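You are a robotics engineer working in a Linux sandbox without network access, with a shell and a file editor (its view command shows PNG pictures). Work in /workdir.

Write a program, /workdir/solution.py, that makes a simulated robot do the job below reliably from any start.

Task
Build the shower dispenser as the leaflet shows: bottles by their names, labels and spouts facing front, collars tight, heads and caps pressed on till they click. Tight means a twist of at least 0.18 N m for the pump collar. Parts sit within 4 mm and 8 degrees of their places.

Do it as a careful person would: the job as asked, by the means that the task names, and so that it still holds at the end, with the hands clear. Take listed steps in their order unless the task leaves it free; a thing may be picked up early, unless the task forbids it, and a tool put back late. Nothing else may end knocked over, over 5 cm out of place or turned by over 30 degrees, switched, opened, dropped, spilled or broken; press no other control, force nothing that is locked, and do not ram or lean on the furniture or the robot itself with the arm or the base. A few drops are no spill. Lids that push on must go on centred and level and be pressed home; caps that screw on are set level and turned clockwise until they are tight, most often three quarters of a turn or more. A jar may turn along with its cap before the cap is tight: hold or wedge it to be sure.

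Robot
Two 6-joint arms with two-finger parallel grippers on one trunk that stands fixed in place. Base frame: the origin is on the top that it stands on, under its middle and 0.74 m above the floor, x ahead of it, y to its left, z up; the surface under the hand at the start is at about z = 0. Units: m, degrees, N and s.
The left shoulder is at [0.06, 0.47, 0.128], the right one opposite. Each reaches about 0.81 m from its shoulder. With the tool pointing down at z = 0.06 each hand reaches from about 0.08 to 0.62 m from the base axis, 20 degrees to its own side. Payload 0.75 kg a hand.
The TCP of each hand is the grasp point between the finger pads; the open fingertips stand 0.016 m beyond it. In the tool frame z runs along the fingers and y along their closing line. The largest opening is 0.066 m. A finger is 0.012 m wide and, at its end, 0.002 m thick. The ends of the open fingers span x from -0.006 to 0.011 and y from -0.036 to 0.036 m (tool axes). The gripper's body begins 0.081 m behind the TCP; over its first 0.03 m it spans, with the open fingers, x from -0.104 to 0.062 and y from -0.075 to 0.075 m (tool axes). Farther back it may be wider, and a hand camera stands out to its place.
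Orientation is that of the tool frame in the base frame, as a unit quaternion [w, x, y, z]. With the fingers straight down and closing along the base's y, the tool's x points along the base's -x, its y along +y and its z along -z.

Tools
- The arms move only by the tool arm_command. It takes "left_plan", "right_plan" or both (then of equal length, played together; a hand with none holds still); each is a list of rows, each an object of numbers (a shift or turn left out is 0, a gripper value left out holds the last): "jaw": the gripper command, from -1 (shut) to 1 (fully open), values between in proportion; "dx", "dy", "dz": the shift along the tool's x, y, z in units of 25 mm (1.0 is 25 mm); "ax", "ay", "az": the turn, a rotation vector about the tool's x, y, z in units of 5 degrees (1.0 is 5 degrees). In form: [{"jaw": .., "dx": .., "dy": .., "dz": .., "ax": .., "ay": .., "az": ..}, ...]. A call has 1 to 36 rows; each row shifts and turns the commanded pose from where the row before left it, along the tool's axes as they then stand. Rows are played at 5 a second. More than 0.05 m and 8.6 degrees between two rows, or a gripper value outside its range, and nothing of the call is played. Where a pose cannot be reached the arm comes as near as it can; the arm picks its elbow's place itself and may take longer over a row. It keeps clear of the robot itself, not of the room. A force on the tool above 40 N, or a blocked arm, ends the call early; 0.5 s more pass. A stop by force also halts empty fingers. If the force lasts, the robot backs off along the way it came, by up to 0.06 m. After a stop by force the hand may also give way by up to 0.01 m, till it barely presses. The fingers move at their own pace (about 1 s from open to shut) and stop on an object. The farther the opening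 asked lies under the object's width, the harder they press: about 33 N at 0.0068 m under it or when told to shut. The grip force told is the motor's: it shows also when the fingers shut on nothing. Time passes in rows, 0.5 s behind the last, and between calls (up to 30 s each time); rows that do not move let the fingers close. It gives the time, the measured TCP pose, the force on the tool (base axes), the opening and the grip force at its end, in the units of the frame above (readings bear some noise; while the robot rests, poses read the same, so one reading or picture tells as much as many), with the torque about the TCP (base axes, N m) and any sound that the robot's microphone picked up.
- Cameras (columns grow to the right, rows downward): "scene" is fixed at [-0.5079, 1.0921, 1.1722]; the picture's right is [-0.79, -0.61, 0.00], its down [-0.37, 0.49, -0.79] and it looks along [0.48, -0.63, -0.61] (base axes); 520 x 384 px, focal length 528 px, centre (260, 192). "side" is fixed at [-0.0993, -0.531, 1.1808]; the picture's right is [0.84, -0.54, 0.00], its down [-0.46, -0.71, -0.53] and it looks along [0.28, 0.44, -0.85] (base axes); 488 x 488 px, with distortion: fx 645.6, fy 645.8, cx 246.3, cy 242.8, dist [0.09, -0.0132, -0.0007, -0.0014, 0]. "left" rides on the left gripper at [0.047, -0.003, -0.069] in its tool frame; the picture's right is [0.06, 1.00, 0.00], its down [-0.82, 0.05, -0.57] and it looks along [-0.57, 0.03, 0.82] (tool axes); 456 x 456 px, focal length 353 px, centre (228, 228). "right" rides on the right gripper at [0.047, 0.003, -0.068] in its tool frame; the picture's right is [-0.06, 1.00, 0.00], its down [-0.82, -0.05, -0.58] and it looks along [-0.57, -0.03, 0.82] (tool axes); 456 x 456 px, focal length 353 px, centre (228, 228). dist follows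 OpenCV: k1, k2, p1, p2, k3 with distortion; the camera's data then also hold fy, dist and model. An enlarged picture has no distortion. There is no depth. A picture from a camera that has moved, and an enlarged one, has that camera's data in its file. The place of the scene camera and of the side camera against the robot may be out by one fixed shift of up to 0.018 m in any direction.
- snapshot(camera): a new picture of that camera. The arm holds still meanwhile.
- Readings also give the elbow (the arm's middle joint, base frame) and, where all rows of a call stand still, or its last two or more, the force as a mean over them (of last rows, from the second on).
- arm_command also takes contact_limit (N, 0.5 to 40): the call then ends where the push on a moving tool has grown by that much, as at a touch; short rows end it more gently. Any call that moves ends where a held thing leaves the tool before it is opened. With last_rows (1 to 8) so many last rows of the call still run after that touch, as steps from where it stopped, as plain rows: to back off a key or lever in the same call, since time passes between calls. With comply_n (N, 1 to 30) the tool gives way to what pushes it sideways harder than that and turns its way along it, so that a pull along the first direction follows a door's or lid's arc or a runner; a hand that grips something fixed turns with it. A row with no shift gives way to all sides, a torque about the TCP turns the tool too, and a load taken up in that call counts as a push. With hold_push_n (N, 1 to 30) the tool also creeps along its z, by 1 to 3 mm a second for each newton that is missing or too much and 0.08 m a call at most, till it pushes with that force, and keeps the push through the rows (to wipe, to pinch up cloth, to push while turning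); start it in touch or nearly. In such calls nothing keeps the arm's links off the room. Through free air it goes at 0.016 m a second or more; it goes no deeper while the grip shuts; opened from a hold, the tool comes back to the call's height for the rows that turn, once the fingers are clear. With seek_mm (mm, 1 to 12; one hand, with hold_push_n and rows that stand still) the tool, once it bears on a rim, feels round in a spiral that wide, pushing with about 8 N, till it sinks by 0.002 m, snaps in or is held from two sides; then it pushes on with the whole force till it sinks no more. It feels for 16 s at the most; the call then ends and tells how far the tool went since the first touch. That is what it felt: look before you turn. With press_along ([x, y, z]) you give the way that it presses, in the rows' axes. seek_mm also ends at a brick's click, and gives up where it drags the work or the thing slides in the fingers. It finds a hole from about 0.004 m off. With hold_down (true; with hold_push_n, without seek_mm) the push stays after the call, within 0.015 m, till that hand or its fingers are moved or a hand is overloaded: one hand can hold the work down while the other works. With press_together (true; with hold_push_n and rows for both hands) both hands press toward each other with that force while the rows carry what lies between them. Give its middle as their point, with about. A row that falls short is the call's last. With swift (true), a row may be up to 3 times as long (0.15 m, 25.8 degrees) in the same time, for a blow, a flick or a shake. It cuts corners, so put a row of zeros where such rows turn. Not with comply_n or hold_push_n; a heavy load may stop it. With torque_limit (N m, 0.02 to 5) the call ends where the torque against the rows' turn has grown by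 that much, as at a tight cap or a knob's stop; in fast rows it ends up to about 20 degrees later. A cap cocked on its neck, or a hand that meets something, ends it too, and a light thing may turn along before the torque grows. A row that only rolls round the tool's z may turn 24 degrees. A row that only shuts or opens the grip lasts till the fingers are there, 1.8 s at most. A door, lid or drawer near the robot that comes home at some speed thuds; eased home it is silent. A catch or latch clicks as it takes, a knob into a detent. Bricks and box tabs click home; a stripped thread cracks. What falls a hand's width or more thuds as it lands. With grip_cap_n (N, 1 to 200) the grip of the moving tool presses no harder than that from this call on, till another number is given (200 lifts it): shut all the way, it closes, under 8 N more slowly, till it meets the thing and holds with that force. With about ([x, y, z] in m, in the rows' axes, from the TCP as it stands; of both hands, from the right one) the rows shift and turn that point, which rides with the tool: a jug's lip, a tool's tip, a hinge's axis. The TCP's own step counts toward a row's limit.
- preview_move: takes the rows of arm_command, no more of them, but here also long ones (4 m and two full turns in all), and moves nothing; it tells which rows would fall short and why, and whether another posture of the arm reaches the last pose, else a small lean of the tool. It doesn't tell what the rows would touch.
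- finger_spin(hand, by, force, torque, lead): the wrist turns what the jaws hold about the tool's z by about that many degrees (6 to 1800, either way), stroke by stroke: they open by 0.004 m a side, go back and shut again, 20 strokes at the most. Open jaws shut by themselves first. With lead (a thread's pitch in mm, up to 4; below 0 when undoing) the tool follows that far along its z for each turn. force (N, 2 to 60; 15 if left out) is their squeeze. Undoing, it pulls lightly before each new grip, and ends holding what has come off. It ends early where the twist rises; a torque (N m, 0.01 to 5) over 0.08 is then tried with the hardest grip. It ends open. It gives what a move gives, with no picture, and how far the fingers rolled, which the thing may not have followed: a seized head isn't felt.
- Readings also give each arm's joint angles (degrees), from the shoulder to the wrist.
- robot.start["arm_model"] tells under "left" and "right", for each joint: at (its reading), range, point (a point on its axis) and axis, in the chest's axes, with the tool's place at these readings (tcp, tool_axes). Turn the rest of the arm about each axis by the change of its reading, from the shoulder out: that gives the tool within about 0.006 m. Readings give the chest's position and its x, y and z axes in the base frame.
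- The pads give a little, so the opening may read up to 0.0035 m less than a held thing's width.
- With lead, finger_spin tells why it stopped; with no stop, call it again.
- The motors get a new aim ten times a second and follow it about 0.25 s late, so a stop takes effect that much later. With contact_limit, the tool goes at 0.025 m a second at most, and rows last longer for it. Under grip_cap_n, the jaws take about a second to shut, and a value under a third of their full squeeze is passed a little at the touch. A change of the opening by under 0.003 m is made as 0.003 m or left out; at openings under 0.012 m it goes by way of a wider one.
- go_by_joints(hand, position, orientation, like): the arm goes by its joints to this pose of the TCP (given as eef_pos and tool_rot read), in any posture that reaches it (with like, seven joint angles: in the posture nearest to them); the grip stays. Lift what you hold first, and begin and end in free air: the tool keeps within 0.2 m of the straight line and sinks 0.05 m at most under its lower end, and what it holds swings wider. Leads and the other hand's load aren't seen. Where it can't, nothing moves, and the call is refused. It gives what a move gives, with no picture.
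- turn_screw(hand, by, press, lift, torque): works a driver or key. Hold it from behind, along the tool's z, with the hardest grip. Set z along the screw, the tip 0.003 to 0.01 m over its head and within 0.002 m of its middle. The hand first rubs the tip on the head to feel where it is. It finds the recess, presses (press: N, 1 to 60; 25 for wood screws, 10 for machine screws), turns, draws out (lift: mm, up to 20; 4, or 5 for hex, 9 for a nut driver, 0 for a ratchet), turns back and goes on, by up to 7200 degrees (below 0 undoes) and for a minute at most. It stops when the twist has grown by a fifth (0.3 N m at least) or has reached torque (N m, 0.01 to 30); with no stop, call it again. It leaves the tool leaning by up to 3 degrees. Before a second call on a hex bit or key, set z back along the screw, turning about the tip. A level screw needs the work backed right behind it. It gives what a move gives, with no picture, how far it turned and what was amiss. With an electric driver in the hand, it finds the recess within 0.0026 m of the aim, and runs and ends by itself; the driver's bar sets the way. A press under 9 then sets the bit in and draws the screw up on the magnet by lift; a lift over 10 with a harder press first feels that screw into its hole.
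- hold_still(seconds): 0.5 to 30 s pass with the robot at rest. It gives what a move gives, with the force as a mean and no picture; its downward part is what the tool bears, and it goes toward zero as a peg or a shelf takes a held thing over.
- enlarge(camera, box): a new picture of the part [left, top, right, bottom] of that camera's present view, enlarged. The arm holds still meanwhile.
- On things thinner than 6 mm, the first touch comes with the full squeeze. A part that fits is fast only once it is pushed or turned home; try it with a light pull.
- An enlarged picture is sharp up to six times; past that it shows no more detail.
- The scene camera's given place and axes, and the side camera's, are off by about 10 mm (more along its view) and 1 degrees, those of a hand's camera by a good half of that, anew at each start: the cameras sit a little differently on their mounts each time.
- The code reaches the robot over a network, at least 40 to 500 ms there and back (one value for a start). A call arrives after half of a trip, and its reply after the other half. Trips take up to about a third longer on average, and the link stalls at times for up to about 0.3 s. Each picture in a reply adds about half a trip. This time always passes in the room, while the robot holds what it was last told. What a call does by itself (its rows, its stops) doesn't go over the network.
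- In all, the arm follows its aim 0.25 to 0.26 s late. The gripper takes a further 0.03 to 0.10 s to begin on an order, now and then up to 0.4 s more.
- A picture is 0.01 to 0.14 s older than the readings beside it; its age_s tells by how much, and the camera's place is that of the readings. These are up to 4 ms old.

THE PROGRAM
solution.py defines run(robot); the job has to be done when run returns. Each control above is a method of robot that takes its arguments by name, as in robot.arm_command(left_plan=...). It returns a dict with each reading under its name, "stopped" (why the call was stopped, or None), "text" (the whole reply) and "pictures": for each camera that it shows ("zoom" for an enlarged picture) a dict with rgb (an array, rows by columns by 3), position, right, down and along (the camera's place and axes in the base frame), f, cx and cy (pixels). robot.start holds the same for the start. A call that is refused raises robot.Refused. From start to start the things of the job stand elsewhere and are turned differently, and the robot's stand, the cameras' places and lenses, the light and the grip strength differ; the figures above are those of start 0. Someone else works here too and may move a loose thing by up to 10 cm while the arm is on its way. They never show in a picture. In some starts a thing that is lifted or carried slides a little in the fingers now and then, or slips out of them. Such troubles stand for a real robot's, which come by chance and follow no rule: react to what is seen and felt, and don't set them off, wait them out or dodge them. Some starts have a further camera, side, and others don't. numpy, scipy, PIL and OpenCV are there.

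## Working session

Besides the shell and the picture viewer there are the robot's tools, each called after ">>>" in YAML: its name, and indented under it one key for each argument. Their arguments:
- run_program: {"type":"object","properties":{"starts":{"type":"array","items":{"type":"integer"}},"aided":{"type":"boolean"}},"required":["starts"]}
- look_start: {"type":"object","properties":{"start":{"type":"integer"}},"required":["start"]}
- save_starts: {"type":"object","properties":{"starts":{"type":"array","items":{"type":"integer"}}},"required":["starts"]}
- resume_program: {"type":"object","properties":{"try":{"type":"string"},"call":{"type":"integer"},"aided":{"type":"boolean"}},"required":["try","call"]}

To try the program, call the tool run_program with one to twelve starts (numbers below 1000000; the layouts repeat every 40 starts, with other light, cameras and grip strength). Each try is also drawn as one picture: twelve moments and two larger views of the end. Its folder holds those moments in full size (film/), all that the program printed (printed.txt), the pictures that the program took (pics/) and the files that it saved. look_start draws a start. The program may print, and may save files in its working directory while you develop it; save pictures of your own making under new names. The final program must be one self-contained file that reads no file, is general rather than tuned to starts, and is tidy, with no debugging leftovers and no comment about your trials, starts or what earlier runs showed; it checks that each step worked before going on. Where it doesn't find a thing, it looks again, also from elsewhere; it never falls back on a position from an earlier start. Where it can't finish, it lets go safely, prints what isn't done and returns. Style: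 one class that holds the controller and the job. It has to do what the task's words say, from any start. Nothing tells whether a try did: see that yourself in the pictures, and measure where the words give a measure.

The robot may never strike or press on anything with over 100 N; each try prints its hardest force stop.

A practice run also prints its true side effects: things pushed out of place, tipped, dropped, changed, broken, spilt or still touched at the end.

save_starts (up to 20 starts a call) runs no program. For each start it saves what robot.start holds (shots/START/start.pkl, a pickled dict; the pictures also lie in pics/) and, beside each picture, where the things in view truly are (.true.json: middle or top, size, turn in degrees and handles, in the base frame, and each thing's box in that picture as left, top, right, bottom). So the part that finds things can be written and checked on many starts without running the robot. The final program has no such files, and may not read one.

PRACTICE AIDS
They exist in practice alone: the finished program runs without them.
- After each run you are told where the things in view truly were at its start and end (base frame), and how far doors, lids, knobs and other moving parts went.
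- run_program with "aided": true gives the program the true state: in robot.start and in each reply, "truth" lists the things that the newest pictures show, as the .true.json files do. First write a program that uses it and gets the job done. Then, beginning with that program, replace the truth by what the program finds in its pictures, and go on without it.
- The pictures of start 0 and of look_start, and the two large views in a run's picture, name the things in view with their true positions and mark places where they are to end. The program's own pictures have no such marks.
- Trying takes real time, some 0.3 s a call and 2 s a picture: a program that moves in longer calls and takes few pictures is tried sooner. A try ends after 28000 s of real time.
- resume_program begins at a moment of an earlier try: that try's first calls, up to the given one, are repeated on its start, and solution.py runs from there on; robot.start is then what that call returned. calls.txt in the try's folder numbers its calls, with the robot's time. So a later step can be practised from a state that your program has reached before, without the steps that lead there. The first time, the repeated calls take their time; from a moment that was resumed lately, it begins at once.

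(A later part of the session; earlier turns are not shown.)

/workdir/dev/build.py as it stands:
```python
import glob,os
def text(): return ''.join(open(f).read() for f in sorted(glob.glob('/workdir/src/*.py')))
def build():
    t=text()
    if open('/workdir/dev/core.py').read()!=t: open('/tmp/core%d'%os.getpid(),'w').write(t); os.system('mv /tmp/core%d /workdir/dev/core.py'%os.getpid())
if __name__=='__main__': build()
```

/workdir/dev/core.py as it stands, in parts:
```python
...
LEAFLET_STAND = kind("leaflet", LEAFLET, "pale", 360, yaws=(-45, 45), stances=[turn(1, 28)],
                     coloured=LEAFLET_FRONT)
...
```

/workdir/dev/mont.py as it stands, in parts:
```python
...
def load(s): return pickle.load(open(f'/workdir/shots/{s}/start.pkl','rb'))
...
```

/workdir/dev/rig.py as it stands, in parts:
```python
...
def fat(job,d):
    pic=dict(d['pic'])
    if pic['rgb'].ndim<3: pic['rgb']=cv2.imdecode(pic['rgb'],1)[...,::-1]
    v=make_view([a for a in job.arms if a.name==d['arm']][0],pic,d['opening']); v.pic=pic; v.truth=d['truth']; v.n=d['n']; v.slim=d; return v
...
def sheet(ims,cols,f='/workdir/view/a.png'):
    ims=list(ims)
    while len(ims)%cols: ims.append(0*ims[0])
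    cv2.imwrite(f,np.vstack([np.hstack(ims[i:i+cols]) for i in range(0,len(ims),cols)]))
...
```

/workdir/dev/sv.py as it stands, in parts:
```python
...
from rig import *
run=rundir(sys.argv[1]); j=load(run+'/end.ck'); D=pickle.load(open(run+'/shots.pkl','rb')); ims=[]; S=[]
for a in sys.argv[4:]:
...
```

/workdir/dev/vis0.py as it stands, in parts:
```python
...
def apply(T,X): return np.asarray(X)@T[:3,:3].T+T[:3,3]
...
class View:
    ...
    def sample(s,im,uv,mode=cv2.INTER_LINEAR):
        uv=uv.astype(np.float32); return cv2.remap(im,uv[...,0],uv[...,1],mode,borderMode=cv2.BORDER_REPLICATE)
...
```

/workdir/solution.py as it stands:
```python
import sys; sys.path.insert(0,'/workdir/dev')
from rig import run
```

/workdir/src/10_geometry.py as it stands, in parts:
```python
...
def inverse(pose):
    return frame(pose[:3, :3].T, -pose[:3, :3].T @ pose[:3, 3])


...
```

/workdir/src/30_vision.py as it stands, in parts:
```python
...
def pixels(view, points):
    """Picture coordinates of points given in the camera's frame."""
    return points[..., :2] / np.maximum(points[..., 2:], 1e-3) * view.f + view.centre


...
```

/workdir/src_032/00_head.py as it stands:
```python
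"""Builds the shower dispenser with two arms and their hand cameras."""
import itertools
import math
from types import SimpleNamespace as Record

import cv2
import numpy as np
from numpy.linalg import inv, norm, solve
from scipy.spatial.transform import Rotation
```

```bash
cd /workdir && cat src/22_parts.py src/24_kinds.py && ls shots | head -50 | tr '\n' ' ' && ls shots/3 shots/3/pics 2>/dev/null
```

```text
# Parts stand upright in their frames, turned as they are to end: labels and spouts toward -x.


def rounded_square(half, corner, z):
    flat = half - corner
    quarter = np.vstack([line((half, -flat, z), (half, flat, z), 7), ring(flat, flat, z, corner, 16)[1:4]])
    return np.vstack([np.c_[apply(side, quarter[:, :3]), apply(side, quarter[:, 3:6]), quarter[:, 6]]
                      for side in SIDES])


SIDES = [turn(2, yaw) for yaw in (0, 90, 180, 270)]
BOTTLE = shape(
    [rounded_square(0.0229, 0.009, 0.0007), rounded_square(0.02, 0.008, 0.088),
     ring(0, 0, 0.112, 0.0097, 24), ring(0, 0, 0.112, 0.011, 16)],
    [box(-x, x, -y, y, 0.003, top) for half, top in ((0.023, 0.0823), (0.0195, 0.0879))
     for x, y in ((half, 0.014), (0.014, half))],
    [rod((0, 0, 0.088), (0, 0, 0.112), 0.0109), rod((0, 0, 0.098), (0, 0, 0.108), 0.012, 6),
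     *[rod(*apply(side, [(0.014, 0.014, 0.003), (0.014, 0.014, 0.0823)]), 0.009, 14) for side in SIDES],
     *[rod(*apply(side, [(0.021, -0.013, 0.082), (0.021, 0.013, 0.082)]), 0.002, 10) for side in SIDES]])
GRID = shape([rectangle(-0.013, 0.013, -0.095, 0.095, z, 10, 30, 1) for z in (0.0005, 0.0135)]
             + [rectangle(-0.009, 0.009, y - 0.001, y + 0.001, 0.014, 1, 1, -1)
                for y in np.arange(-0.084, 0.085, 0.008)],
             [box(-0.013, 0.013, -0.095, 0.095, 0.0005, 0.0135)])
BAR = shape([rectangle(-0.02, 0.02, -0.124, 0.124, 0.008, 8, 50)]
            + [ring(0, y, 0.008, 0.0135, 24) for y in (-PITCH, 0, PITCH)]
            + [ring(0, y, 0.008, 0.0042, 10) for y in (-POST, POST)],
            [box(-0.02, 0.02, -0.124, 0.124, 0, 0.008)])
CAP = shape([ring(0, 0, 0, 0.00886, 20), ring(0, 0, 0.014, 0.00886, 20), ring(0, 0, 0.016, 0.0069, 16)],
            rods=[rod((0, 0, 0), (0, 0, 0.014), 0.00886, 4), rod((0, 0, 0.014), (0, 0, 0.016), 0.0069)])
FLANGE = 0.097
PUMP = shape([ring(0, 0, 0.099, 0.0115, 36, -1), ring(0, 0, 0.116, 0.0056, 10),
              ring(0, 0, 0.117, 0.003, 8), ring(0, 0, 0.126, 0.003, 10)],
             rods=[rod((0, 0, 0), (0, 0, 0.069), 0.002, 12), rod((0, 0, 0.069), (0, 0, FLANGE), 0.007, 10),
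                   rod((0, 0, FLANGE), (0, 0, 0.099), 0.0115), rod((0, 0, 0.099), (0, 0, 0.116), 0.0056, 6, -1),
                   rod((0, 0, 0.117), (0, 0, 0.126), 0.003, 5)])
COLLAR = shape([ring(0, 0, 0.016, 0.015, 24), ring(0, 0, 0.016, 0.0067, 24)],
               rods=[rod((0, 0, 0), (0, 0, 0.016), 0.016)])
COLLAR_TOP = shape(rods=[rod((0, 0, 0.013), (0, 0, 0.016), 0.016)])
SPOUT = box(-0.0394, -0.01, -0.0033, 0.0033, 0.0119, 0.0165)
HEAD = shape([ring(0, 0, 0, 0.0103, 20, -1), ring(0, 0, 0.018, 0.009, 20),
              *[line((-0.0395, -0.0025, z), (-0.0395, 0.0025, z), 3) for z in (0.0118, 0.0166)]], [SPOUT],
             [rod((0, 0, 0), (0, 0, 0.015), 0.0103, 4, -1), rod((0, 0, 0.015), (0, 0, 0.018), 0.0089),
              *[rod((-0.0385, y, z), (-0.011, y, z), 0.0014, 10)
                for y in (-0.0024, 0.0024) for z in (0.0128, 0.0156)]])
RACK_TOP = 0.108
RACK = shape([rectangle(-0.04, 0.04, -0.085, 0.085, z, 8, 16) for z in (0, 0.006)]
             + [rectangle(-0.025, 0.025, -0.085, 0.085, RACK_TOP, 8, 24)]
             + [line((x, y, 0.006), (x, y, RACK_TOP), 10) for x in (-0.025, 0.025) for y in (-0.085, 0.085)],
             [box(-0.04, 0.04, -0.085, 0.085, 0, 0.006), box(-0.025, 0.025, -0.085, 0.085, 0.006, RACK_TOP)])
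LEAFLET = shape([line((0, -0.21, 0), (0, 0.21, 0), 40),
                 *[line((0, y, 0), (0, y, 0.297), 30) for y in (-0.21, 0.21)]],
                [box(0, 0.16, -0.21, 0.21, 0, 0.3)])
LEAFLET_FRONT = shape(boxes=[box(0, 0.02, -0.21, 0.21, 0, 0.3)])
MAST = shape(rods=[rod((0, 0, 0), (0, 0, 0.052), 0.048), rod((0, 0, 0.052), (0, 0, 0.125), 0.04),
                   rod((-0.012, 0, 0.125), (-0.16, 0, 0.57), 0.02)])
ARM_FOOT = shape(boxes=[box(-0.2, 0, -0.1, 0.1, 0, 0.07)], rods=[rod((0, 0, 0), (0, 0, 0.02), 0.105),
                                                                rod((0, 0, 0), (0, 0, 0.15), 0.075)])


def kind(name, form, colour, period, seats=(), **handling):
    """A kind of thing, with the turn that leaves it the same and its seats on the base.

    stances: the ways it is looked for on the table; coloured: the piece of it that has its colour.
    width: how wide it is where it is gripped; tip: how high the fingertips then stand on it;
    headings: the ways it can be gripped; makeshifts: changes to those grips that will do to move it
    to a handier place. Heights over its seat: lift, to which it is carried; entry, at which it may
    first touch; rest, at which it waits to be pressed or screwed home. play: by about how many
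    degrees it may be seen to have turned there.
    """
    usual = dict(headings=range(0, 360, min(period, 180)), yaws=(0, period), lift=0.045, rest=0.0,
                 stances=[ORIGIN], coloured=form, makeshifts=[], clicks=False, play=5 * (period > 90))
    return Record(name=name, form=form, colour=colour, period=period, seats=seats, **{**usual, **handling})


def make_part(kind, pose, rack=None, hole=None):
    """A thing on the table. It is lost while its place is unknown, vouched for once a search has
    found it where it was thought to be, and done once it is fixed in its seat; till then it
    may stand proud of that."""
    return Record(kind=kind, pose=pose, lost=pose is None, vouched=False, seat=None, proud=kind.rest,
                  done=False, rack=rack, home=rack, hole=hole, in_hand=None, tried=[])


FLOOR, NECK = 0.022, 0.134
POCKETS = (PITCH, 0, -PITCH)
DRIP_GRID = kind("drip grid", GRID, "pale", 180, [at(TROUGH, 0, FLOOR)], width=0.026, tip=0.0075, entry=0.006,
                 makeshifts=[at(0, y, 0.009) @ turn(1, cant) @ at(z=-0.009)
                             for y in (0, -0.06, 0.06) for cant in (-13, 13)])
SHAMPOO, CONDITIONER, SHOWER_GEL = BOTTLES = [
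    kind(name + " bottle", BOTTLE, colour, 360, [at(0, y, FLOOR)], yaws=(0, 90),
         width=0.046, tip=0.06, lift=0.125, entry=0.013, makeshifts=[turn(2, 90)])
    for name, colour, y in zip(("shampoo", "conditioner", "shower gel"), ("amber", "pale", "teal"), POCKETS)]
LOCK_BAR = kind("lock bar", BAR, "pale", 180, [at(z=0.111)], width=0.04, tip=0.0015, entry=0.023,
                makeshifts=[at(y=y) for y in (-0.09, -0.045, 0.045, 0.09)])
LOCK_CAP = kind("lock cap", CAP, "red", 15, [at(0, y, 0.119) for y in (POST, -POST)],
                width=0.018, tip=0.003, entry=0.01, rest=0.001, clicks=True)
SOAP_PUMP = kind("pump", PUMP, None, 15, [at(0, y, NECK - FLANGE) for y in POCKETS],
                 width=0.012, tip=0.1015, lift=0.112, entry=FLANGE, stances=[])
PUMP_COLLAR = kind("pump collar", COLLAR, "pale", 15, [at(0, y, 0.123) for y in POCKETS],
                   coloured=COLLAR_TOP, width=0.032, tip=0.003, lift=0.06, entry=0.034, rest=0.009)
PUMP_HEAD = kind("pump head", HEAD, "black", 360, [at(0, y, 0.153) for y in POCKETS],
                 headings=[heading for heading in range(0, 360, 15) if abs(heading % 180 - 90) <= 30],
                 width=0.021, tip=0.002, entry=0.01, rest=0.005, clicks=True, play=25)
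PUMP_RACK = kind("pump rack", RACK, "amber", 180)
RACK_HOLES = [at(0, y, RACK_TOP - FLANGE) for y in (-0.05, 0, 0.05)]
LEAFLET_STAND = kind("leaflet", LEAFLET, "pale", 360, yaws=(-45, 45), stances=[turn(1, 28)],
                     coloured=LEAFLET_FRONT)
STEPS = [DRIP_GRID, *BOTTLES[::-1], LOCK_BAR, LOCK_CAP, SOAP_PUMP, PUMP_COLLAR, PUMP_HEAD]
0 1 10 11 12 13 14 15 16 17 18 19 2 20 21 22 23 24 25 26 27 28 29 3 30 31 32 33 34 35 36 37 38 39 4 5 6 7 8 9 shots/3:
pics
start.pkl

shots/3/pics:
000_left.json
000_left.png
000_left.true.json
000_right.json
000_right.png
000_right.true.json
000_scene.json
000_scene.png
000_scene.true.json
000_side.json
000_side.png
000_side.true.json
```

```bash
cd /workdir && cat src/00_head.py src/10_geometry.py src/35_motion.py src/37_planning.py
```

```text
"""Builds the shower dispenser with two arms and their hand cameras."""
import contextlib
import itertools
import math
from types import SimpleNamespace as Record

import cv2
import numpy as np
from numpy.linalg import inv, norm, solve
from scipy.spatial.transform import Rotation


# ---------------------------------------------------------------- geometry

ORIGIN = np.eye(4)


def turn(axis, degrees):
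    """Pose that turns about the x (0), y (1) or z (2) axis."""
    c, s = math.cos(math.radians(degrees)), math.sin(math.radians(degrees))
    i, j = (axis + 1) % 3, (axis + 2) % 3
    pose = np.eye(4)
    pose[i, i], pose[i, j], pose[j, i], pose[j, j] = c, -s, s, c
    return pose


def at(x=0.0, y=0.0, z=0.0, yaw=0.0):
    pose = turn(2, yaw)
    pose[:3, 3] = x, y, z
    return pose


def frame(rotation, position):
    pose = np.eye(4)
    pose[:3, :3], pose[:3, 3] = rotation[:3, :3], position
    return pose


def inverse(pose):
    return frame(pose[:3, :3].T, -pose[:3, :3].T @ pose[:3, 3])


def apply(pose, points):
    return np.asarray(points) @ pose[:3, :3].T + pose[:3, 3]


def twist(x):
    """Pose from a shift and a rotation vector."""
    return frame(cv2.Rodrigues(np.asarray(x[3:], float))[0], x[:3])


def untwist(pose):
    return np.concatenate([pose[:3, 3], Rotation.from_matrix(pose[:3, :3]).as_rotvec()])


def bearing(vector):
    return math.degrees(math.atan2(vector[1], vector[0]))


def wrap(degrees):
    return (degrees + 180) % 360 - 180


def tilt(pose):
    return math.degrees(math.acos(np.clip(pose[2, 2], -1, 1)))


def apart(a, b):
    """Level distance between two poses."""
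    return norm(a[:2, 3] - b[:2, 3])


def hand_pose(position, heading, lean=0.0, toward=None):
    """Fingers down, the camera looking along heading, the fingers leant toward a bearing."""
    toward = heading if toward is None else toward
    return at(*position, toward) @ turn(1, -lean) @ turn(2, heading - toward) @ turn(1, 180)


# -------------------------------------------------------------- kinematics

UPPER_ARM, FOREARM, HAND, CRANK = 0.30585, 0.3, 0.1997, 11.227
LOWEST = np.array([-150, -85, 32, -130, 14, -168])
HIGHEST = np.array([150, 66, 170, 130, 122, 168])

# What an arm's readings leave out: joint offsets, sag of shoulder, elbow and wrist, the shift
# of its stand, the shift and turn of its camera, the slant of its stand and the skew of its elbow.
OFFSETS, SAG, STAND, MOUNT = slice(0, 6), slice(6, 9), slice(9, 12), slice(12, 18)
SLANT_X, SLANT_Y, SKEW = 18, 19, 20
ERROR_SPREAD = np.array([5, 1.5, 1.5, 3, 3, 3, 0.5, 0.5, 0.5, 0.05, 0.05, 0.01,
                         0.006, 0.006, 0.012, 0.012, 0.012, 0.012, 0.3, 0.3, 0.3])


def elbow_pose(q):
    return turn(2, q[0]) @ turn(1, q[1] + CRANK) @ at(z=UPPER_ARM)


def forward(q, skew=0.0):
    """Pose of the tool, seen from the shoulder, at these joint angles."""
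    fore = elbow_pose(q) @ turn(0, skew) @ turn(1, q[2] - CRANK) @ at(z=FOREARM, yaw=q[3])
    return fore @ turn(1, q[4]) @ at(z=HAND, yaw=q[5])


def backward(pose):
    """Joint angles for a tool pose seen from the shoulder; out of reach, the arm is straight."""
    wrist = pose[:3, 3] - HAND * pose[:3, 2]
    span = min(norm(wrist), UPPER_ARM + FOREARM - 1e-6)
    bend = math.acos((span**2 - UPPER_ARM**2 - FOREARM**2) / (2 * UPPER_ARM * FOREARM))
    rise = math.acos((span**2 + UPPER_ARM**2 - FOREARM**2) / (2 * UPPER_ARM * span))
    waist = bearing(wrist)
    shoulder = math.degrees(math.atan2(math.hypot(*wrist[:2]), wrist[2]) - rise) - CRANK
    elbow = math.degrees(bend) + CRANK
    rest = (turn(2, waist) @ turn(1, shoulder + elbow))[:3, :3].T @ pose[:3, :3]
    return np.array([waist, shoulder, elbow, bearing(rest[:, 2]), tilt(rest),
                     bearing([-rest[2, 0], rest[2, 1]])])


def joint_errors(q, error):
    upper, fore, hand = np.sin(np.radians([q[1] + CRANK, q[1] + q[2], q[1] + q[2] + q[4]]))
    sag = error[SAG] * [upper + 0.6 * fore, fore + 0.2 * hand, hand]
    return error[OFFSETS] + [0, sag[0], sag[1], 0, sag[2], 0]


def stand_pose(arm, error):
    return at(*(arm.shoulder + error[STAND])) @ turn(0, error[SLANT_X]) @ turn(1, error[SLANT_Y])


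def tool_pose(arm, q, error=None):
    """Where the tool truly is when the motors read q."""
    error = arm.error if error is None else error
    return stand_pose(arm, error) @ forward(q + joint_errors(q, error), error[SKEW])


def camera_mount(arm, error=None):
    return arm.mount @ twist((arm.error if error is None else error)[MOUNT])


def motor_angles(arm, pose):
    """What the motors read when the tool is truly at this pose."""
    q = backward(inverse(stand_pose(arm, arm.error)) @ pose)
    q = q - wrap(backward(forward(q, arm.error[SKEW])) - q)
    return q - joint_errors(q - arm.error[OFFSETS], arm.error)


def within_reach(q, slack=0):
    return bool((q > LOWEST - slack).all() and (q < HIGHEST + slack).all())


def read_pose(reading, name):
    w, x, y, z = reading[name + "_tool_rot"]
    return frame(Rotation.from_quat([x, y, z, w]).as_matrix(), reading[name + "_eef_pos"])


def jacobian(arm, q, point):
    """Shift (m) and turn (rad) of a point of the tool, in the room, per degree of each joint."""
    here = tool_pose(arm, q) @ at(*point)
    steps = [untwist(inverse(here) @ tool_pose(arm, q + 0.01 * e) @ at(*point)) for e in np.eye(6)]
    return np.kron(np.eye(2), here[:3, :3]) @ np.array(steps).T / 0.01


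def calibrate(arm, base):
    """Fit the arm's errors to its camera's sightings of the base and of its own fingers."""
    def misfit(error):
        mount = camera_mount(arm, error)
        rows = []
        for q, seen, weight in arm.sightings:
            camera = mount if q is None else inverse(base) @ tool_pose(arm, q, error) @ mount
            rows.append(weight @ untwist(camera @ seen))
        return np.array(rows)

    for _ in range(4):
        now = misfit(arm.error)
        trust = 1 / np.sqrt(1 + (now**2).sum(1, keepdims=True) / 25)
        slope = np.array([((misfit(arm.error + 1e-4 * step) - now) * trust).ravel() / 1e-4
                          for step in np.diag(ERROR_SPREAD)]).T
        pull = slope.T @ (now * trust).ravel() + arm.error / ERROR_SPREAD
        arm.error = arm.error - ERROR_SPREAD * solve(slope.T @ slope + np.eye(len(pull)), pull)
    return norm(misfit(arm.error), axis=1)


# ------------------------------------------------------------------ motion

OPEN, JAW_ROOM = 0.066, 0.016
JITTER = np.array([0.06, 0.05, 0.08, 0.2, 0.2, 0.2])  # degrees of change that do not count as a move
# The robot stops solving for its joints once it is near; a shiver of the wrist makes it finish.
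SHIVER = [{"az": 0.15}, {"az": -0.3}, {"az": 0.15}]
REST = [{"dz": 0.0}]
STIFFNESS = np.array([0.72, 4.0, 8.0, 1.0, 1.7, 0.3])  # N m per degree, for each joint


def make_arm(name, start):
    side = 1 if name == "left" else -1
    pose = read_pose(start, name)
    arm = Record(name=name, side=side, shoulder=np.array([0.06, 0.47 * side, 0.128]),
                 mount=inverse(pose) @ camera_frame(start["pictures"][name]), error=0 * ERROR_SPREAD,
                 sightings=[], direction=np.zeros(6), bias=np.zeros(6), opening=OPEN, held=None,
                 parked=False)
    arm.q = arm.command = backward(at(*-arm.shoulder) @ pose)
    return arm


def lead(q, direction):
    """Degrees by which each joint's command must lead it, against gravity and friction."""
    upper, fore = np.sin(np.radians([q[1] + CRANK, q[1] + q[2]]))
    gravity = np.array([0, -1.0 * (upper + 0.6 * fore), -0.35 * fore, 0, 0, 0])
    return gravity + direction * [0.07, 0.62 + 0.5 * upper, 0.26, 0.03, 0.08, 0.0]


def start_afresh(arm):
    """Take an arm that hangs free to be commanded to where it is."""
    arm.bias, arm.command = np.zeros(6), arm.q + lead(arm.q, arm.direction)


def outlook(arm, inward, radius, height, lean=0.0):
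    """Posture with the arm swung inward by so many degrees and the hand looking outward."""
    swing = -arm.side * inward
    return backward(turn(2, swing) @ hand_pose((radius, 0, height - arm.shoulder[2]), 0, lean))


def straight(arm, start, end):
    """Postures that take the tool along a line."""
    step = untwist(inverse(start) @ end)
    count = 2 + int(norm(step[:3]) / 0.02)
    return [motor_angles(arm, start @ twist(step * t)) for t in np.linspace(0, 1, count)[1:]]


def paced(way, speed):
    """One posture per row along a way, easing in and out."""
    way = np.array(way)
    steps = np.diff(way, axis=0)
    effort = []
    for q, step in zip(way, steps):
        rates = [untwist(inverse(forward(q + t * step)) @ forward(q + (t + 0.01) * step)) * 100
                 for t in (0, 0.5, 1)]
        effort.append(max(max(norm(rate[:3]) * 5 / speed, norm(rate[3:]) / 0.11) for rate in rates))
    marks = np.cumsum([0] + effort)
    count = int(marks[-1]) + 2
    pace = np.r_[0.5, np.ones(count - 2), 0.5]
    return np.array([np.interp(np.cumsum(pace) * marks[-1] / pace.sum(), marks, joint)
                     for joint in way.T]).T


def row(start, end):
    step = untwist(inverse(forward(start)) @ forward(end))
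    values = np.r_[step[:3] / 0.025, np.degrees(step[3:]) / 5]
    return dict(zip(("dx", "dy", "dz", "ax", "ay", "az"), values.tolist()))


def short_rows(start, end):
    """Rows from one posture to another, none of them longer than a row may be."""
    step = untwist(inverse(forward(start)) @ forward(end))
    if norm(step[:3]) < 0.048 and math.degrees(norm(step[3:])) < 8.3:
        return [row(start, end)]
    return short_rows(start, (start + end) / 2) + short_rows((start + end) / 2, end)


def gaze(arm, target, roll, lean, distance, lowest, aim=27):
    """A posture from which the camera sees target, aim degrees off the line of the fingers."""
    toward = bearing(target - arm.shoulder)
    sight = arm.mount[:3, 3] + distance * turn(1, -aim)[:3, 2]
    for more in range(0, 70, 3):
        pose = hand_pose(target, toward + roll, lean + more, toward) @ at(*-sight)
        pose[2, 3] = max(pose[2, 3], lowest)
        if within_reach(motor_angles(arm, pose)):
            return motor_angles(arm, pose)
    return None


# ---------------------------------------------------------------- planning

# Balls (x, y, z, radius in the tool's frame) that amply cover the hand's rail, cameras and wrist.
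HAND_BALLS = np.array([*[(x, y, -0.1, 0.026) for x in (-0.012, 0.012) for y in np.linspace(-0.06, 0.06, 7)],
                       (0.052, 0, -0.08, 0.022), (0.045, 0, -0.105, 0.026), (-0.045, 0, -0.12, 0.031),
                       (-0.08, 0, -0.12, 0.038), (0, 0, -0.15, 0.05), (0, 0, -0.2, 0.046)])
SPARE = 0.007  # by so much the balls are larger than they need be
PADS = np.array([0.0033, 0, 0.0113])  # where the fingers hold a part, in the tool's frame
TIPS = FINGER_TIP.mean(0) * [1, 0, 1]
WOUND_BACK = -155  # the wrist's angle at the start of a stroke


def grasp(kind, heading, lean):
    """The tool's pose in the frame of a part; at heading 0 the fingers close along its x."""
    pads = kind.tip + 0.005 * (math.cos(math.radians(lean)) + abs(math.sin(math.radians(lean))))
    return hand_pose((0, 0, pads), heading + 90, lean) @ at(*-PADS)


def eased(in_hand):
    """A part's pose in the hand, swung back as far as the hand needs to stay clear of the table."""
    lean = bearing([-in_hand[2, 2], in_hand[0, 2]])
    return at(*PADS) @ turn(1, lean - np.clip(lean, -42, 42)) @ at(*-PADS) @ in_hand


def poke(arm, point):
    """The most upright pose of the tool that has the tips of the shut fingers on a point."""
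    toward = bearing(point - arm.shoulder)
    for lean in range(0, 45, 3):
        pose = hand_pose(point, toward + 90 * arm.side, lean, toward) @ at(*-TIPS)
        if motor_angles(arm, at(z=0.03) @ pose)[2] > 42:
            break
    return pose


def over_top(arm, part):
    """The posture from which a seated part is looked at before it is pressed."""
    return motor_angles(arm, at(z=0.03) @ poke(arm, apply(part.pose, (0, 0, part.kind.form.bounds[1, 2]))))


def on_axis(arm, part, height=0.04):
    """Upright over a collar, with the fingertips so high over its foot and the wrist wound back."""
    point = part.pose[:3, 3] + [0, 0, height + TIPS[2]]
    return np.r_[motor_angles(arm, hand_pose(point, bearing(point - arm.shoulder)))[:5], WOUND_BACK]


def bearing_down(arm, q, force):
    """The posture to aim at for the fingers, held up at q, to press down with a force."""
    return q - np.degrees(jacobian(arm, q, PADS)[2]) * force / STIFFNESS


def arm_balls(arm, q, opening):
    """Balls that cover the forearm, the hand and its fingers, in the room."""
    balls = [HAND_BALLS]
    for side in (1, -1):
        tip, root = finger_corners(opening, side)
        balls += [np.c_[tip + t * (root - tip), np.zeros(4)] for t in (0, 0.2, 0.45, 0.7, 1)]
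        balls += [[(0, side * (opening / 2 + 0.016), z, 0.024)] for z in (-0.05, -0.072)]
    balls = np.vstack(balls)
    balls[:, :3] = apply(tool_pose(arm, q), balls[:, :3])
    elbow = (stand_pose(arm, arm.error) @ elbow_pose(q + arm.error[OFFSETS]))[:3, 3]
    return np.vstack([balls, np.linspace(balls[len(HAND_BALLS) - 1], [*elbow, 0.046], 7)[1:]])


def clearances(obstacles, balls):
    """For each set of balls, its least distance from the obstacles."""
    flat = np.reshape(balls, (-1, 4))
    gaps = np.ones(len(flat))
    for form, pose in obstacles:
        points = apply(inverse(pose), flat[:, :3])
        near = ((points > form.bounds[0] - 0.08) & (points < form.bounds[1] + 0.08)).all(1)
        gaps[near] = np.minimum(gaps[near], distance(form, points[near]) - flat[near, 3])
    return gaps.reshape(len(balls), -1).min(1) if len(balls) else gaps


def holds(arms, kind, pose, lift, obstacles, makeshifts=()):
    """The ways to hold a part that stands at pose and to lift it, the best of each sort.

    A part that is taken by a hold of one sort can be set down by any other of that sort.
    """
    found = []
    near = [arm for arm in arms if norm(pose[:2, 3] - arm.shoulder[:2]) < 0.75]
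    for arm, heading, lean, (variant, change) in itertools.product(
            near, kind.headings, range(-40, 41, 10), enumerate([ORIGIN, *makeshifts])):
        grip = change @ grasp(kind, heading, lean)
        low = motor_angles(arm, pose @ grip)
        if within_reach(low) and within_reach(high := motor_angles(arm, at(z=lift) @ pose @ grip)):
            cost = ((lean / 30) ** 2 + 2 * bool(variant) + 20 * abs(change[1, 3])
                    + max(0, 55 - high[2], low[2] - 140) / 30 + abs(low[3]) / 150
                    + max(0, 35 - low[4]) / 20 + max(0, abs(low[5]) - 130) / 60)
            found.append(Record(arm=arm, heading=heading, lean=lean, grip=grip, q=low, cost=cost,
                                sort=(arm.name, heading % kind.period, lean, variant), allowed=None))
    balls = np.array([arm_balls(hold.arm, hold.q, kind.width + JAW_ROOM) for hold in found])
    for hold, cover, gap in zip(found, balls, clearances(obstacles, balls)):
        cover[:, 3] = (cover[:, 3] - SPARE).clip(0)
        free = gap > 0.001 or gap > -SPARE and clearances(obstacles, [cover])[0] > 0.001
        hold.cost += (max(0, 0.008 - gap) / 0.004) ** 2 if free else np.inf
    return {hold.sort: hold for hold in sorted(found, key=lambda hold: -hold.cost) if hold.cost < np.inf}


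def pairs(first, second):
    """All pairs of holds of one sort with their cost, the cheapest first."""
    return sorted(((first[sort].cost + second[sort].cost, first[sort], second[sort])
                   for sort in first if sort in second), key=lambda pair: pair[0])


def free_spots(arms, kind, obstacles):
    """Poses in which a part could be put down on the table between the arms, the handiest first."""
    yaws = range(0, min(kind.period, 360), 45)
    spots = [at(x, y, 0, yaw) for x in np.arange(0.1, 0.45, 0.04) for y in np.arange(-0.32, 0.33, 0.04)
             for yaw in yaws]
    body = filling(kind.form, 0.008)
    gaps = clearances(obstacles, [np.c_[apply(spot, body), np.zeros(len(body))] for spot in spots])
    ranks = [max(norm(spot[:2, 3] - arm.shoulder[:2]) for arm in arms) - 2 * min(gap, 0.06)
             for spot, gap in zip(spots, gaps)]
    return [spots[i] for i in np.argsort(ranks) if gaps[i] > 0.025]


def gaps_along(arm, postures, obstacles):
    """For each posture, the least distance of the arm and its load from the obstacles."""
    return clearances(obstacles, [
        np.vstack([arm_balls(arm, q, arm.opening), np.pad(apply(tool_pose(arm, q), load(arm)), [(0, 0), (0, 1)])])
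        for q in postures])


def load(arm):
    """Points that cover what an arm holds, in the tool's frame."""
    if not arm.held:
        return np.zeros((0, 3))
    spans = [np.linspace(low, high, 2 + int((high - low) / 0.012)) for low, high in arm.held.kind.form.bounds.T]
    return apply(arm.held.in_hand, np.reshape(np.meshgrid(*spans), (3, -1)).T)


def raised(arm, q, height):
    """Postures that take the tool up to a height: straight, but drawn in where the arm is too short."""
    tool, way = tool_pose(arm, q), []
    rise = max(height - tool[2, 3], 0)
    wrist = apply(tool, (0, 0, -HAND)) - stand_pose(arm, arm.error)[:3, 3]
    span = max(norm(wrist), UPPER_ARM + FOREARM - 0.016)
    for z in np.linspace(0, rise, 2 + int(rise / 0.02))[1:]:
        spare = math.sqrt(max(span**2 - (wrist[2] + z) ** 2, 0)) / norm(wrist[:2]) - 1
        way.append(motor_angles(arm, at(*wrist[:2] * min(spare, 0), z) @ tool).clip(LOWEST, HIGHEST))
    return way


def routes(arm, goal, obstacles):
    """Ways from the arm's posture to another (up, across and down), the clearest and lowest first."""
    hang = load(arm)[:, 2].max(initial=TIPS[2])
    across = apart(tool_pose(arm, arm.q), tool_pose(arm, goal)) + 0.002 * abs(goal - arm.q)[3:].max()
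    scored = []
    for height, tuck in itertools.product((0, 0.14, 0.2, 0.25, 0.3), (0, 0.5)):
        if height or across < 0.06:
            up, down = raised(arm, arm.q, height + hang), raised(arm, goal, height + hang)[::-1]
            middle = (up[-1] + down[0]) / 2
            middle[[1, 2, 4]] += tuck * (outlook(arm, 0, 0.25, min(height + hang, 0.32)) - middle)[[1, 2, 4]]
            way = [*up, middle, *down, goal]
            steps = [*up, *np.linspace(up[-1], middle, 12), *np.linspace(middle, down[0], 12), *down]
            gaps = gaps_along(arm, steps, obstacles)
            risk = ((0.03 - gaps[len(up):-len(down)]).clip(0) / 0.01) ** 2
            scored.append((risk.max() + 10 * (gaps.min() < 0.002) + 3 * height + tuck, way))
    scored.sort(key=lambda item: item[0])
    return [way for cost, way in scored if cost < scored[0][0] + 4]
```

```bash
cd /workdir/dev && sed -n 1,75p ../src/30_vision.py
```

```text
# ------------------------------------------------------------------ vision

TABLE_COLOUR = np.array([125, 155, 178], np.float32)


def camera_frame(picture):
    u, _, v = np.linalg.svd(np.c_[picture["right"], picture["down"], picture["along"]])
    return frame(u @ v, picture["position"])


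def make_view(arm, picture, opening):
    """A hand camera's picture, with the motor angles and finger opening that go with it."""
    smooth = cv2.GaussianBlur(np.asarray(picture["rgb"], np.float32), (0, 0), 0.7)
    q = backward(at(*-arm.shoulder) @ camera_frame(picture) @ inverse(arm.mount))
    return place_view(Record(arm=arm, q=q, opening=opening, rgb=smooth, tone=np.log(smooth + 40),
                             f=picture["f"], centre=np.array([picture["cx"], picture["cy"]]) - 0.5,
                             colours=None))


def place_view(view):
    """Bring the view's pose, and the part of it that the fingers leave free, up to date."""
    mount = camera_mount(view.arm)
    view.pose = tool_pose(view.arm, view.q) @ mount
    view.free = np.ones(view.rgb.shape[:2], np.uint8)
    for side in (1, -1):
        tip, root = finger_corners(view.opening, side)
        corners = pixels(view, apply(inverse(mount), np.vstack([tip, tip + 1.3 * (root - tip)])))
        cv2.fillConvexPoly(view.free, cv2.convexHull(corners.round().astype(np.int32)), 0)
    view.free = cv2.erode(view.free, np.ones((9, 9), np.uint8), borderValue=0)
    return view


def pixels(view, points):
    """Picture coordinates of points given in the camera's frame."""
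    return points[..., :2] / np.maximum(points[..., 2:], 1e-3) * view.f + view.centre


def plane(xs, ys, z):
    return np.float32(np.dstack([*np.meshgrid(xs, ys, indexing="ij"), np.full((len(xs), len(ys)), z)]))


def sample(image, where, method=cv2.INTER_LINEAR):
    where = where.astype(np.float32)
    return cv2.remap(image, where[..., 0], where[..., 1], method)


def visible_edges(view, form, pose, others=()):
    """Edge points of a shape that the view shows, with their pixels, normals and signs."""
    relative = inverse(view.pose) @ pose
    eye = inverse(relative)[:3, 3]
    edges = outline(form, eye)
    points = edges[:, :3]
    where = pixels(view, apply(relative, points))
    tangent = pixels(view, apply(relative, points + 1e-4 * edges[:, 3:6])) - where
    normal = tangent[:, ::-1] * [1, -1] / (norm(tangent, axis=1, keepdims=True) + 1e-12)
    keep = (sample(view.free, where[None], cv2.INTER_NEAREST)[0] > 0)
    keep &= ~hidden(form, eye, points, -0.0001)
    for other, place in others:
        into = inverse(place) @ pose
        keep &= ~hidden(other, apply(into, eye), apply(into, points), 0.0005)
    return Record(index=np.flatnonzero(keep), points=points[keep], where=where[keep],
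                  normal=normal[keep], sign=edges[keep, 6])


def nearest_edges(view, edges, reach):
    """For each edge point, how far along its normal the picture has an edge, and how clear a one."""
    steps = np.arange(-reach - 1, reach + 1.01, 0.5)
    across = edges.where[:, None] + edges.normal[:, None] * steps[:, None]
    along = edges.normal[:, None, ::-1] * [1, -1]
    profile = sum(sample(view.tone, across + k * along, cv2.INTER_CUBIC) for k in (-1.5, 0, 1.5)) / 3
    change = profile[:, 2:] - profile[:, :-2]
    inside = ((across > 3) & (across < np.array(view.free.shape[::-1]) - 4)).all(2)[:, 1:-1]
    strength = norm(change, axis=2) * (change.sum(2) * edges.sign[:, None] >= 0) * inside
    before, here, after = strength[:, :-2], strength[:, 1:-1], strength[:, 2:]
```

```bash
cd /workdir && python3 - <<'E'
import json,cv2,numpy as np,glob
for s in (0,3):
    d=json.load(open(f'shots/{s}/pics/000_scene.true.json'))
    d=d if isinstance(d,list) else d
    print(type(d), [ (t.get('name')) for t in (d if isinstance(d,list) else d.get('things',[]))])
print(sum(len(glob.glob(f'shots/{s}/pics/000_side.png')) for s in range(40)))
E
```

```text
<class 'dict'> ['lock bar', 'drip grid', 'shampoo dispenser bottle', 'soap pump', 'conditioner dispenser bottle', 'soap pump', 'shower gel dispenser bottle', 'soap pump', 'pump collar', 'pump head', 'pump collar', 'pump head', 'pump collar', 'pump head', 'lock cap', 'lock cap']
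<class 'dict'> ['lock bar', 'drip grid', 'shampoo dispenser bottle', 'soap pump', 'conditioner dispenser bottle', 'soap pump', 'shower gel dispenser bottle', 'soap pump', 'pump collar', 'pump head', 'pump collar', 'pump head', 'pump collar', 'pump head', 'lock cap', 'lock cap']
40
```

```bash
cd /workdir/dev && cat > leaf.py <<'E'
import sys,glob,pickle
from rig import *
ims=[]
for d in sorted(glob.glob('/workdir/runs/048_start*')+glob.glob('/workdir/runs/043_start*'))[:20]:
    j=load(d+'/end.ck'); L=[p for p in j.parts if p.kind is LEAFLET_STAND][0]
    if L.pose is None: print(d,'no leaflet'); continue
    S=pickle.load(open(d+'/shots.pkl','rb'))[:40]
    ys=np.linspace(.21,-.21,400); zs=np.linspace(.297,0,283)
    P=apply(L.pose,np.array([[(0,y,z) for y in ys] for z in zs]))
    out=np.zeros((283,400,3),np.uint8); best=np.zeros((283,400))
    for s in S:
        v=fat(j,s); c=apply(inverse(v.pose),P); w=pixels(v,c); ok=(sample(v.free,w,cv2.INTER_NEAREST)>0)&(c[...,2]>.05)
        if ok.mean()<.1: continue
        q=ok*ok.mean()/norm(c,axis=2).mean()
        im=sample(np.ascontiguousarray(v.pic['rgb'][...,::-1]),w,cv2.INTER_CUBIC); m=q>best; out[m]=im[m]; best=np.maximum(best,q)
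    cv2.putText(out,d.split('start')[1],(2,280),0,.6,(0,0,255),2); ims.append(out)
sheet(ims,4)
E
python3 leaf.py
```

```text
(no output)
```

View /workdir/view/a.png

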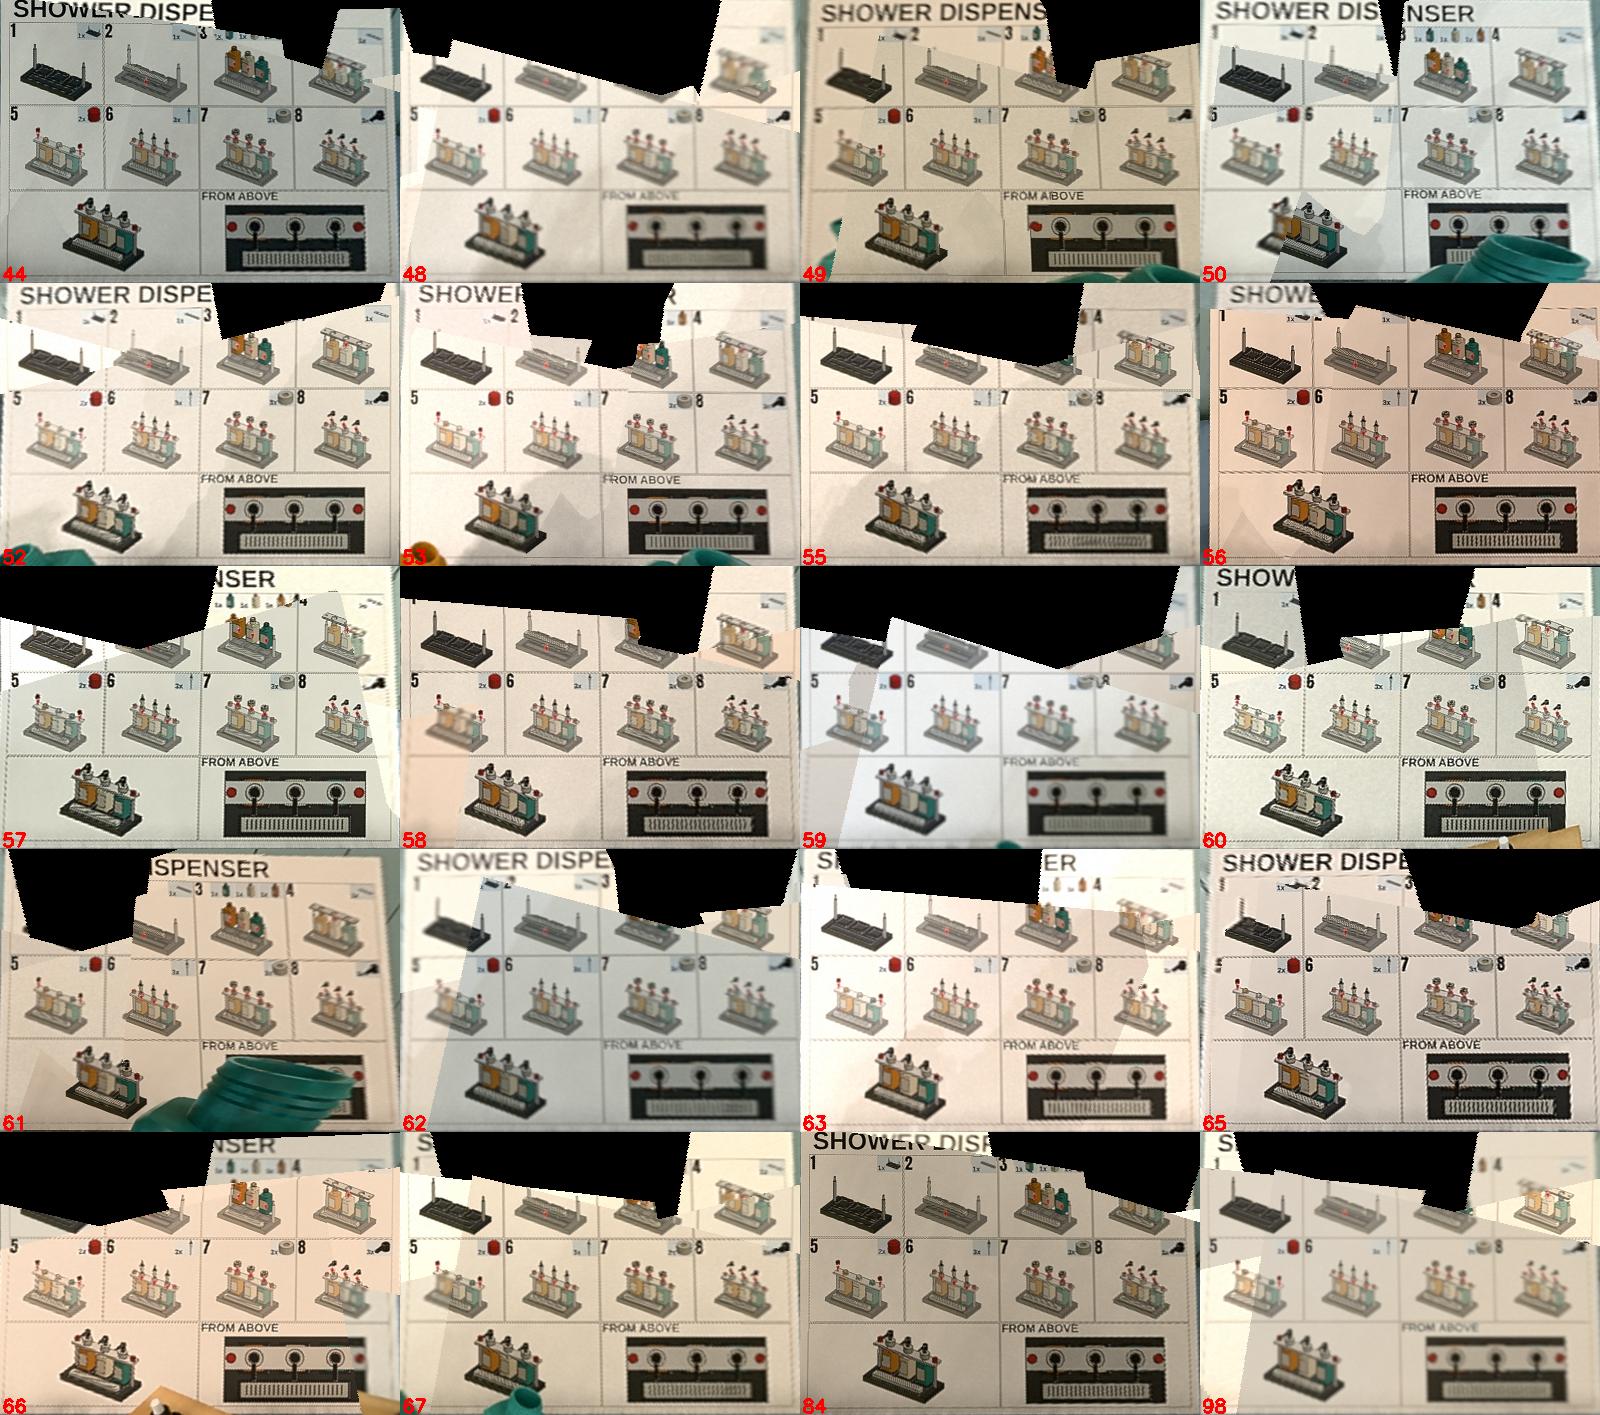

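```bash
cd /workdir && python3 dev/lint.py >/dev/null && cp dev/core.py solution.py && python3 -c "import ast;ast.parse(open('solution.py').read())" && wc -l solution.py
```

```text
2007 solution.py
```

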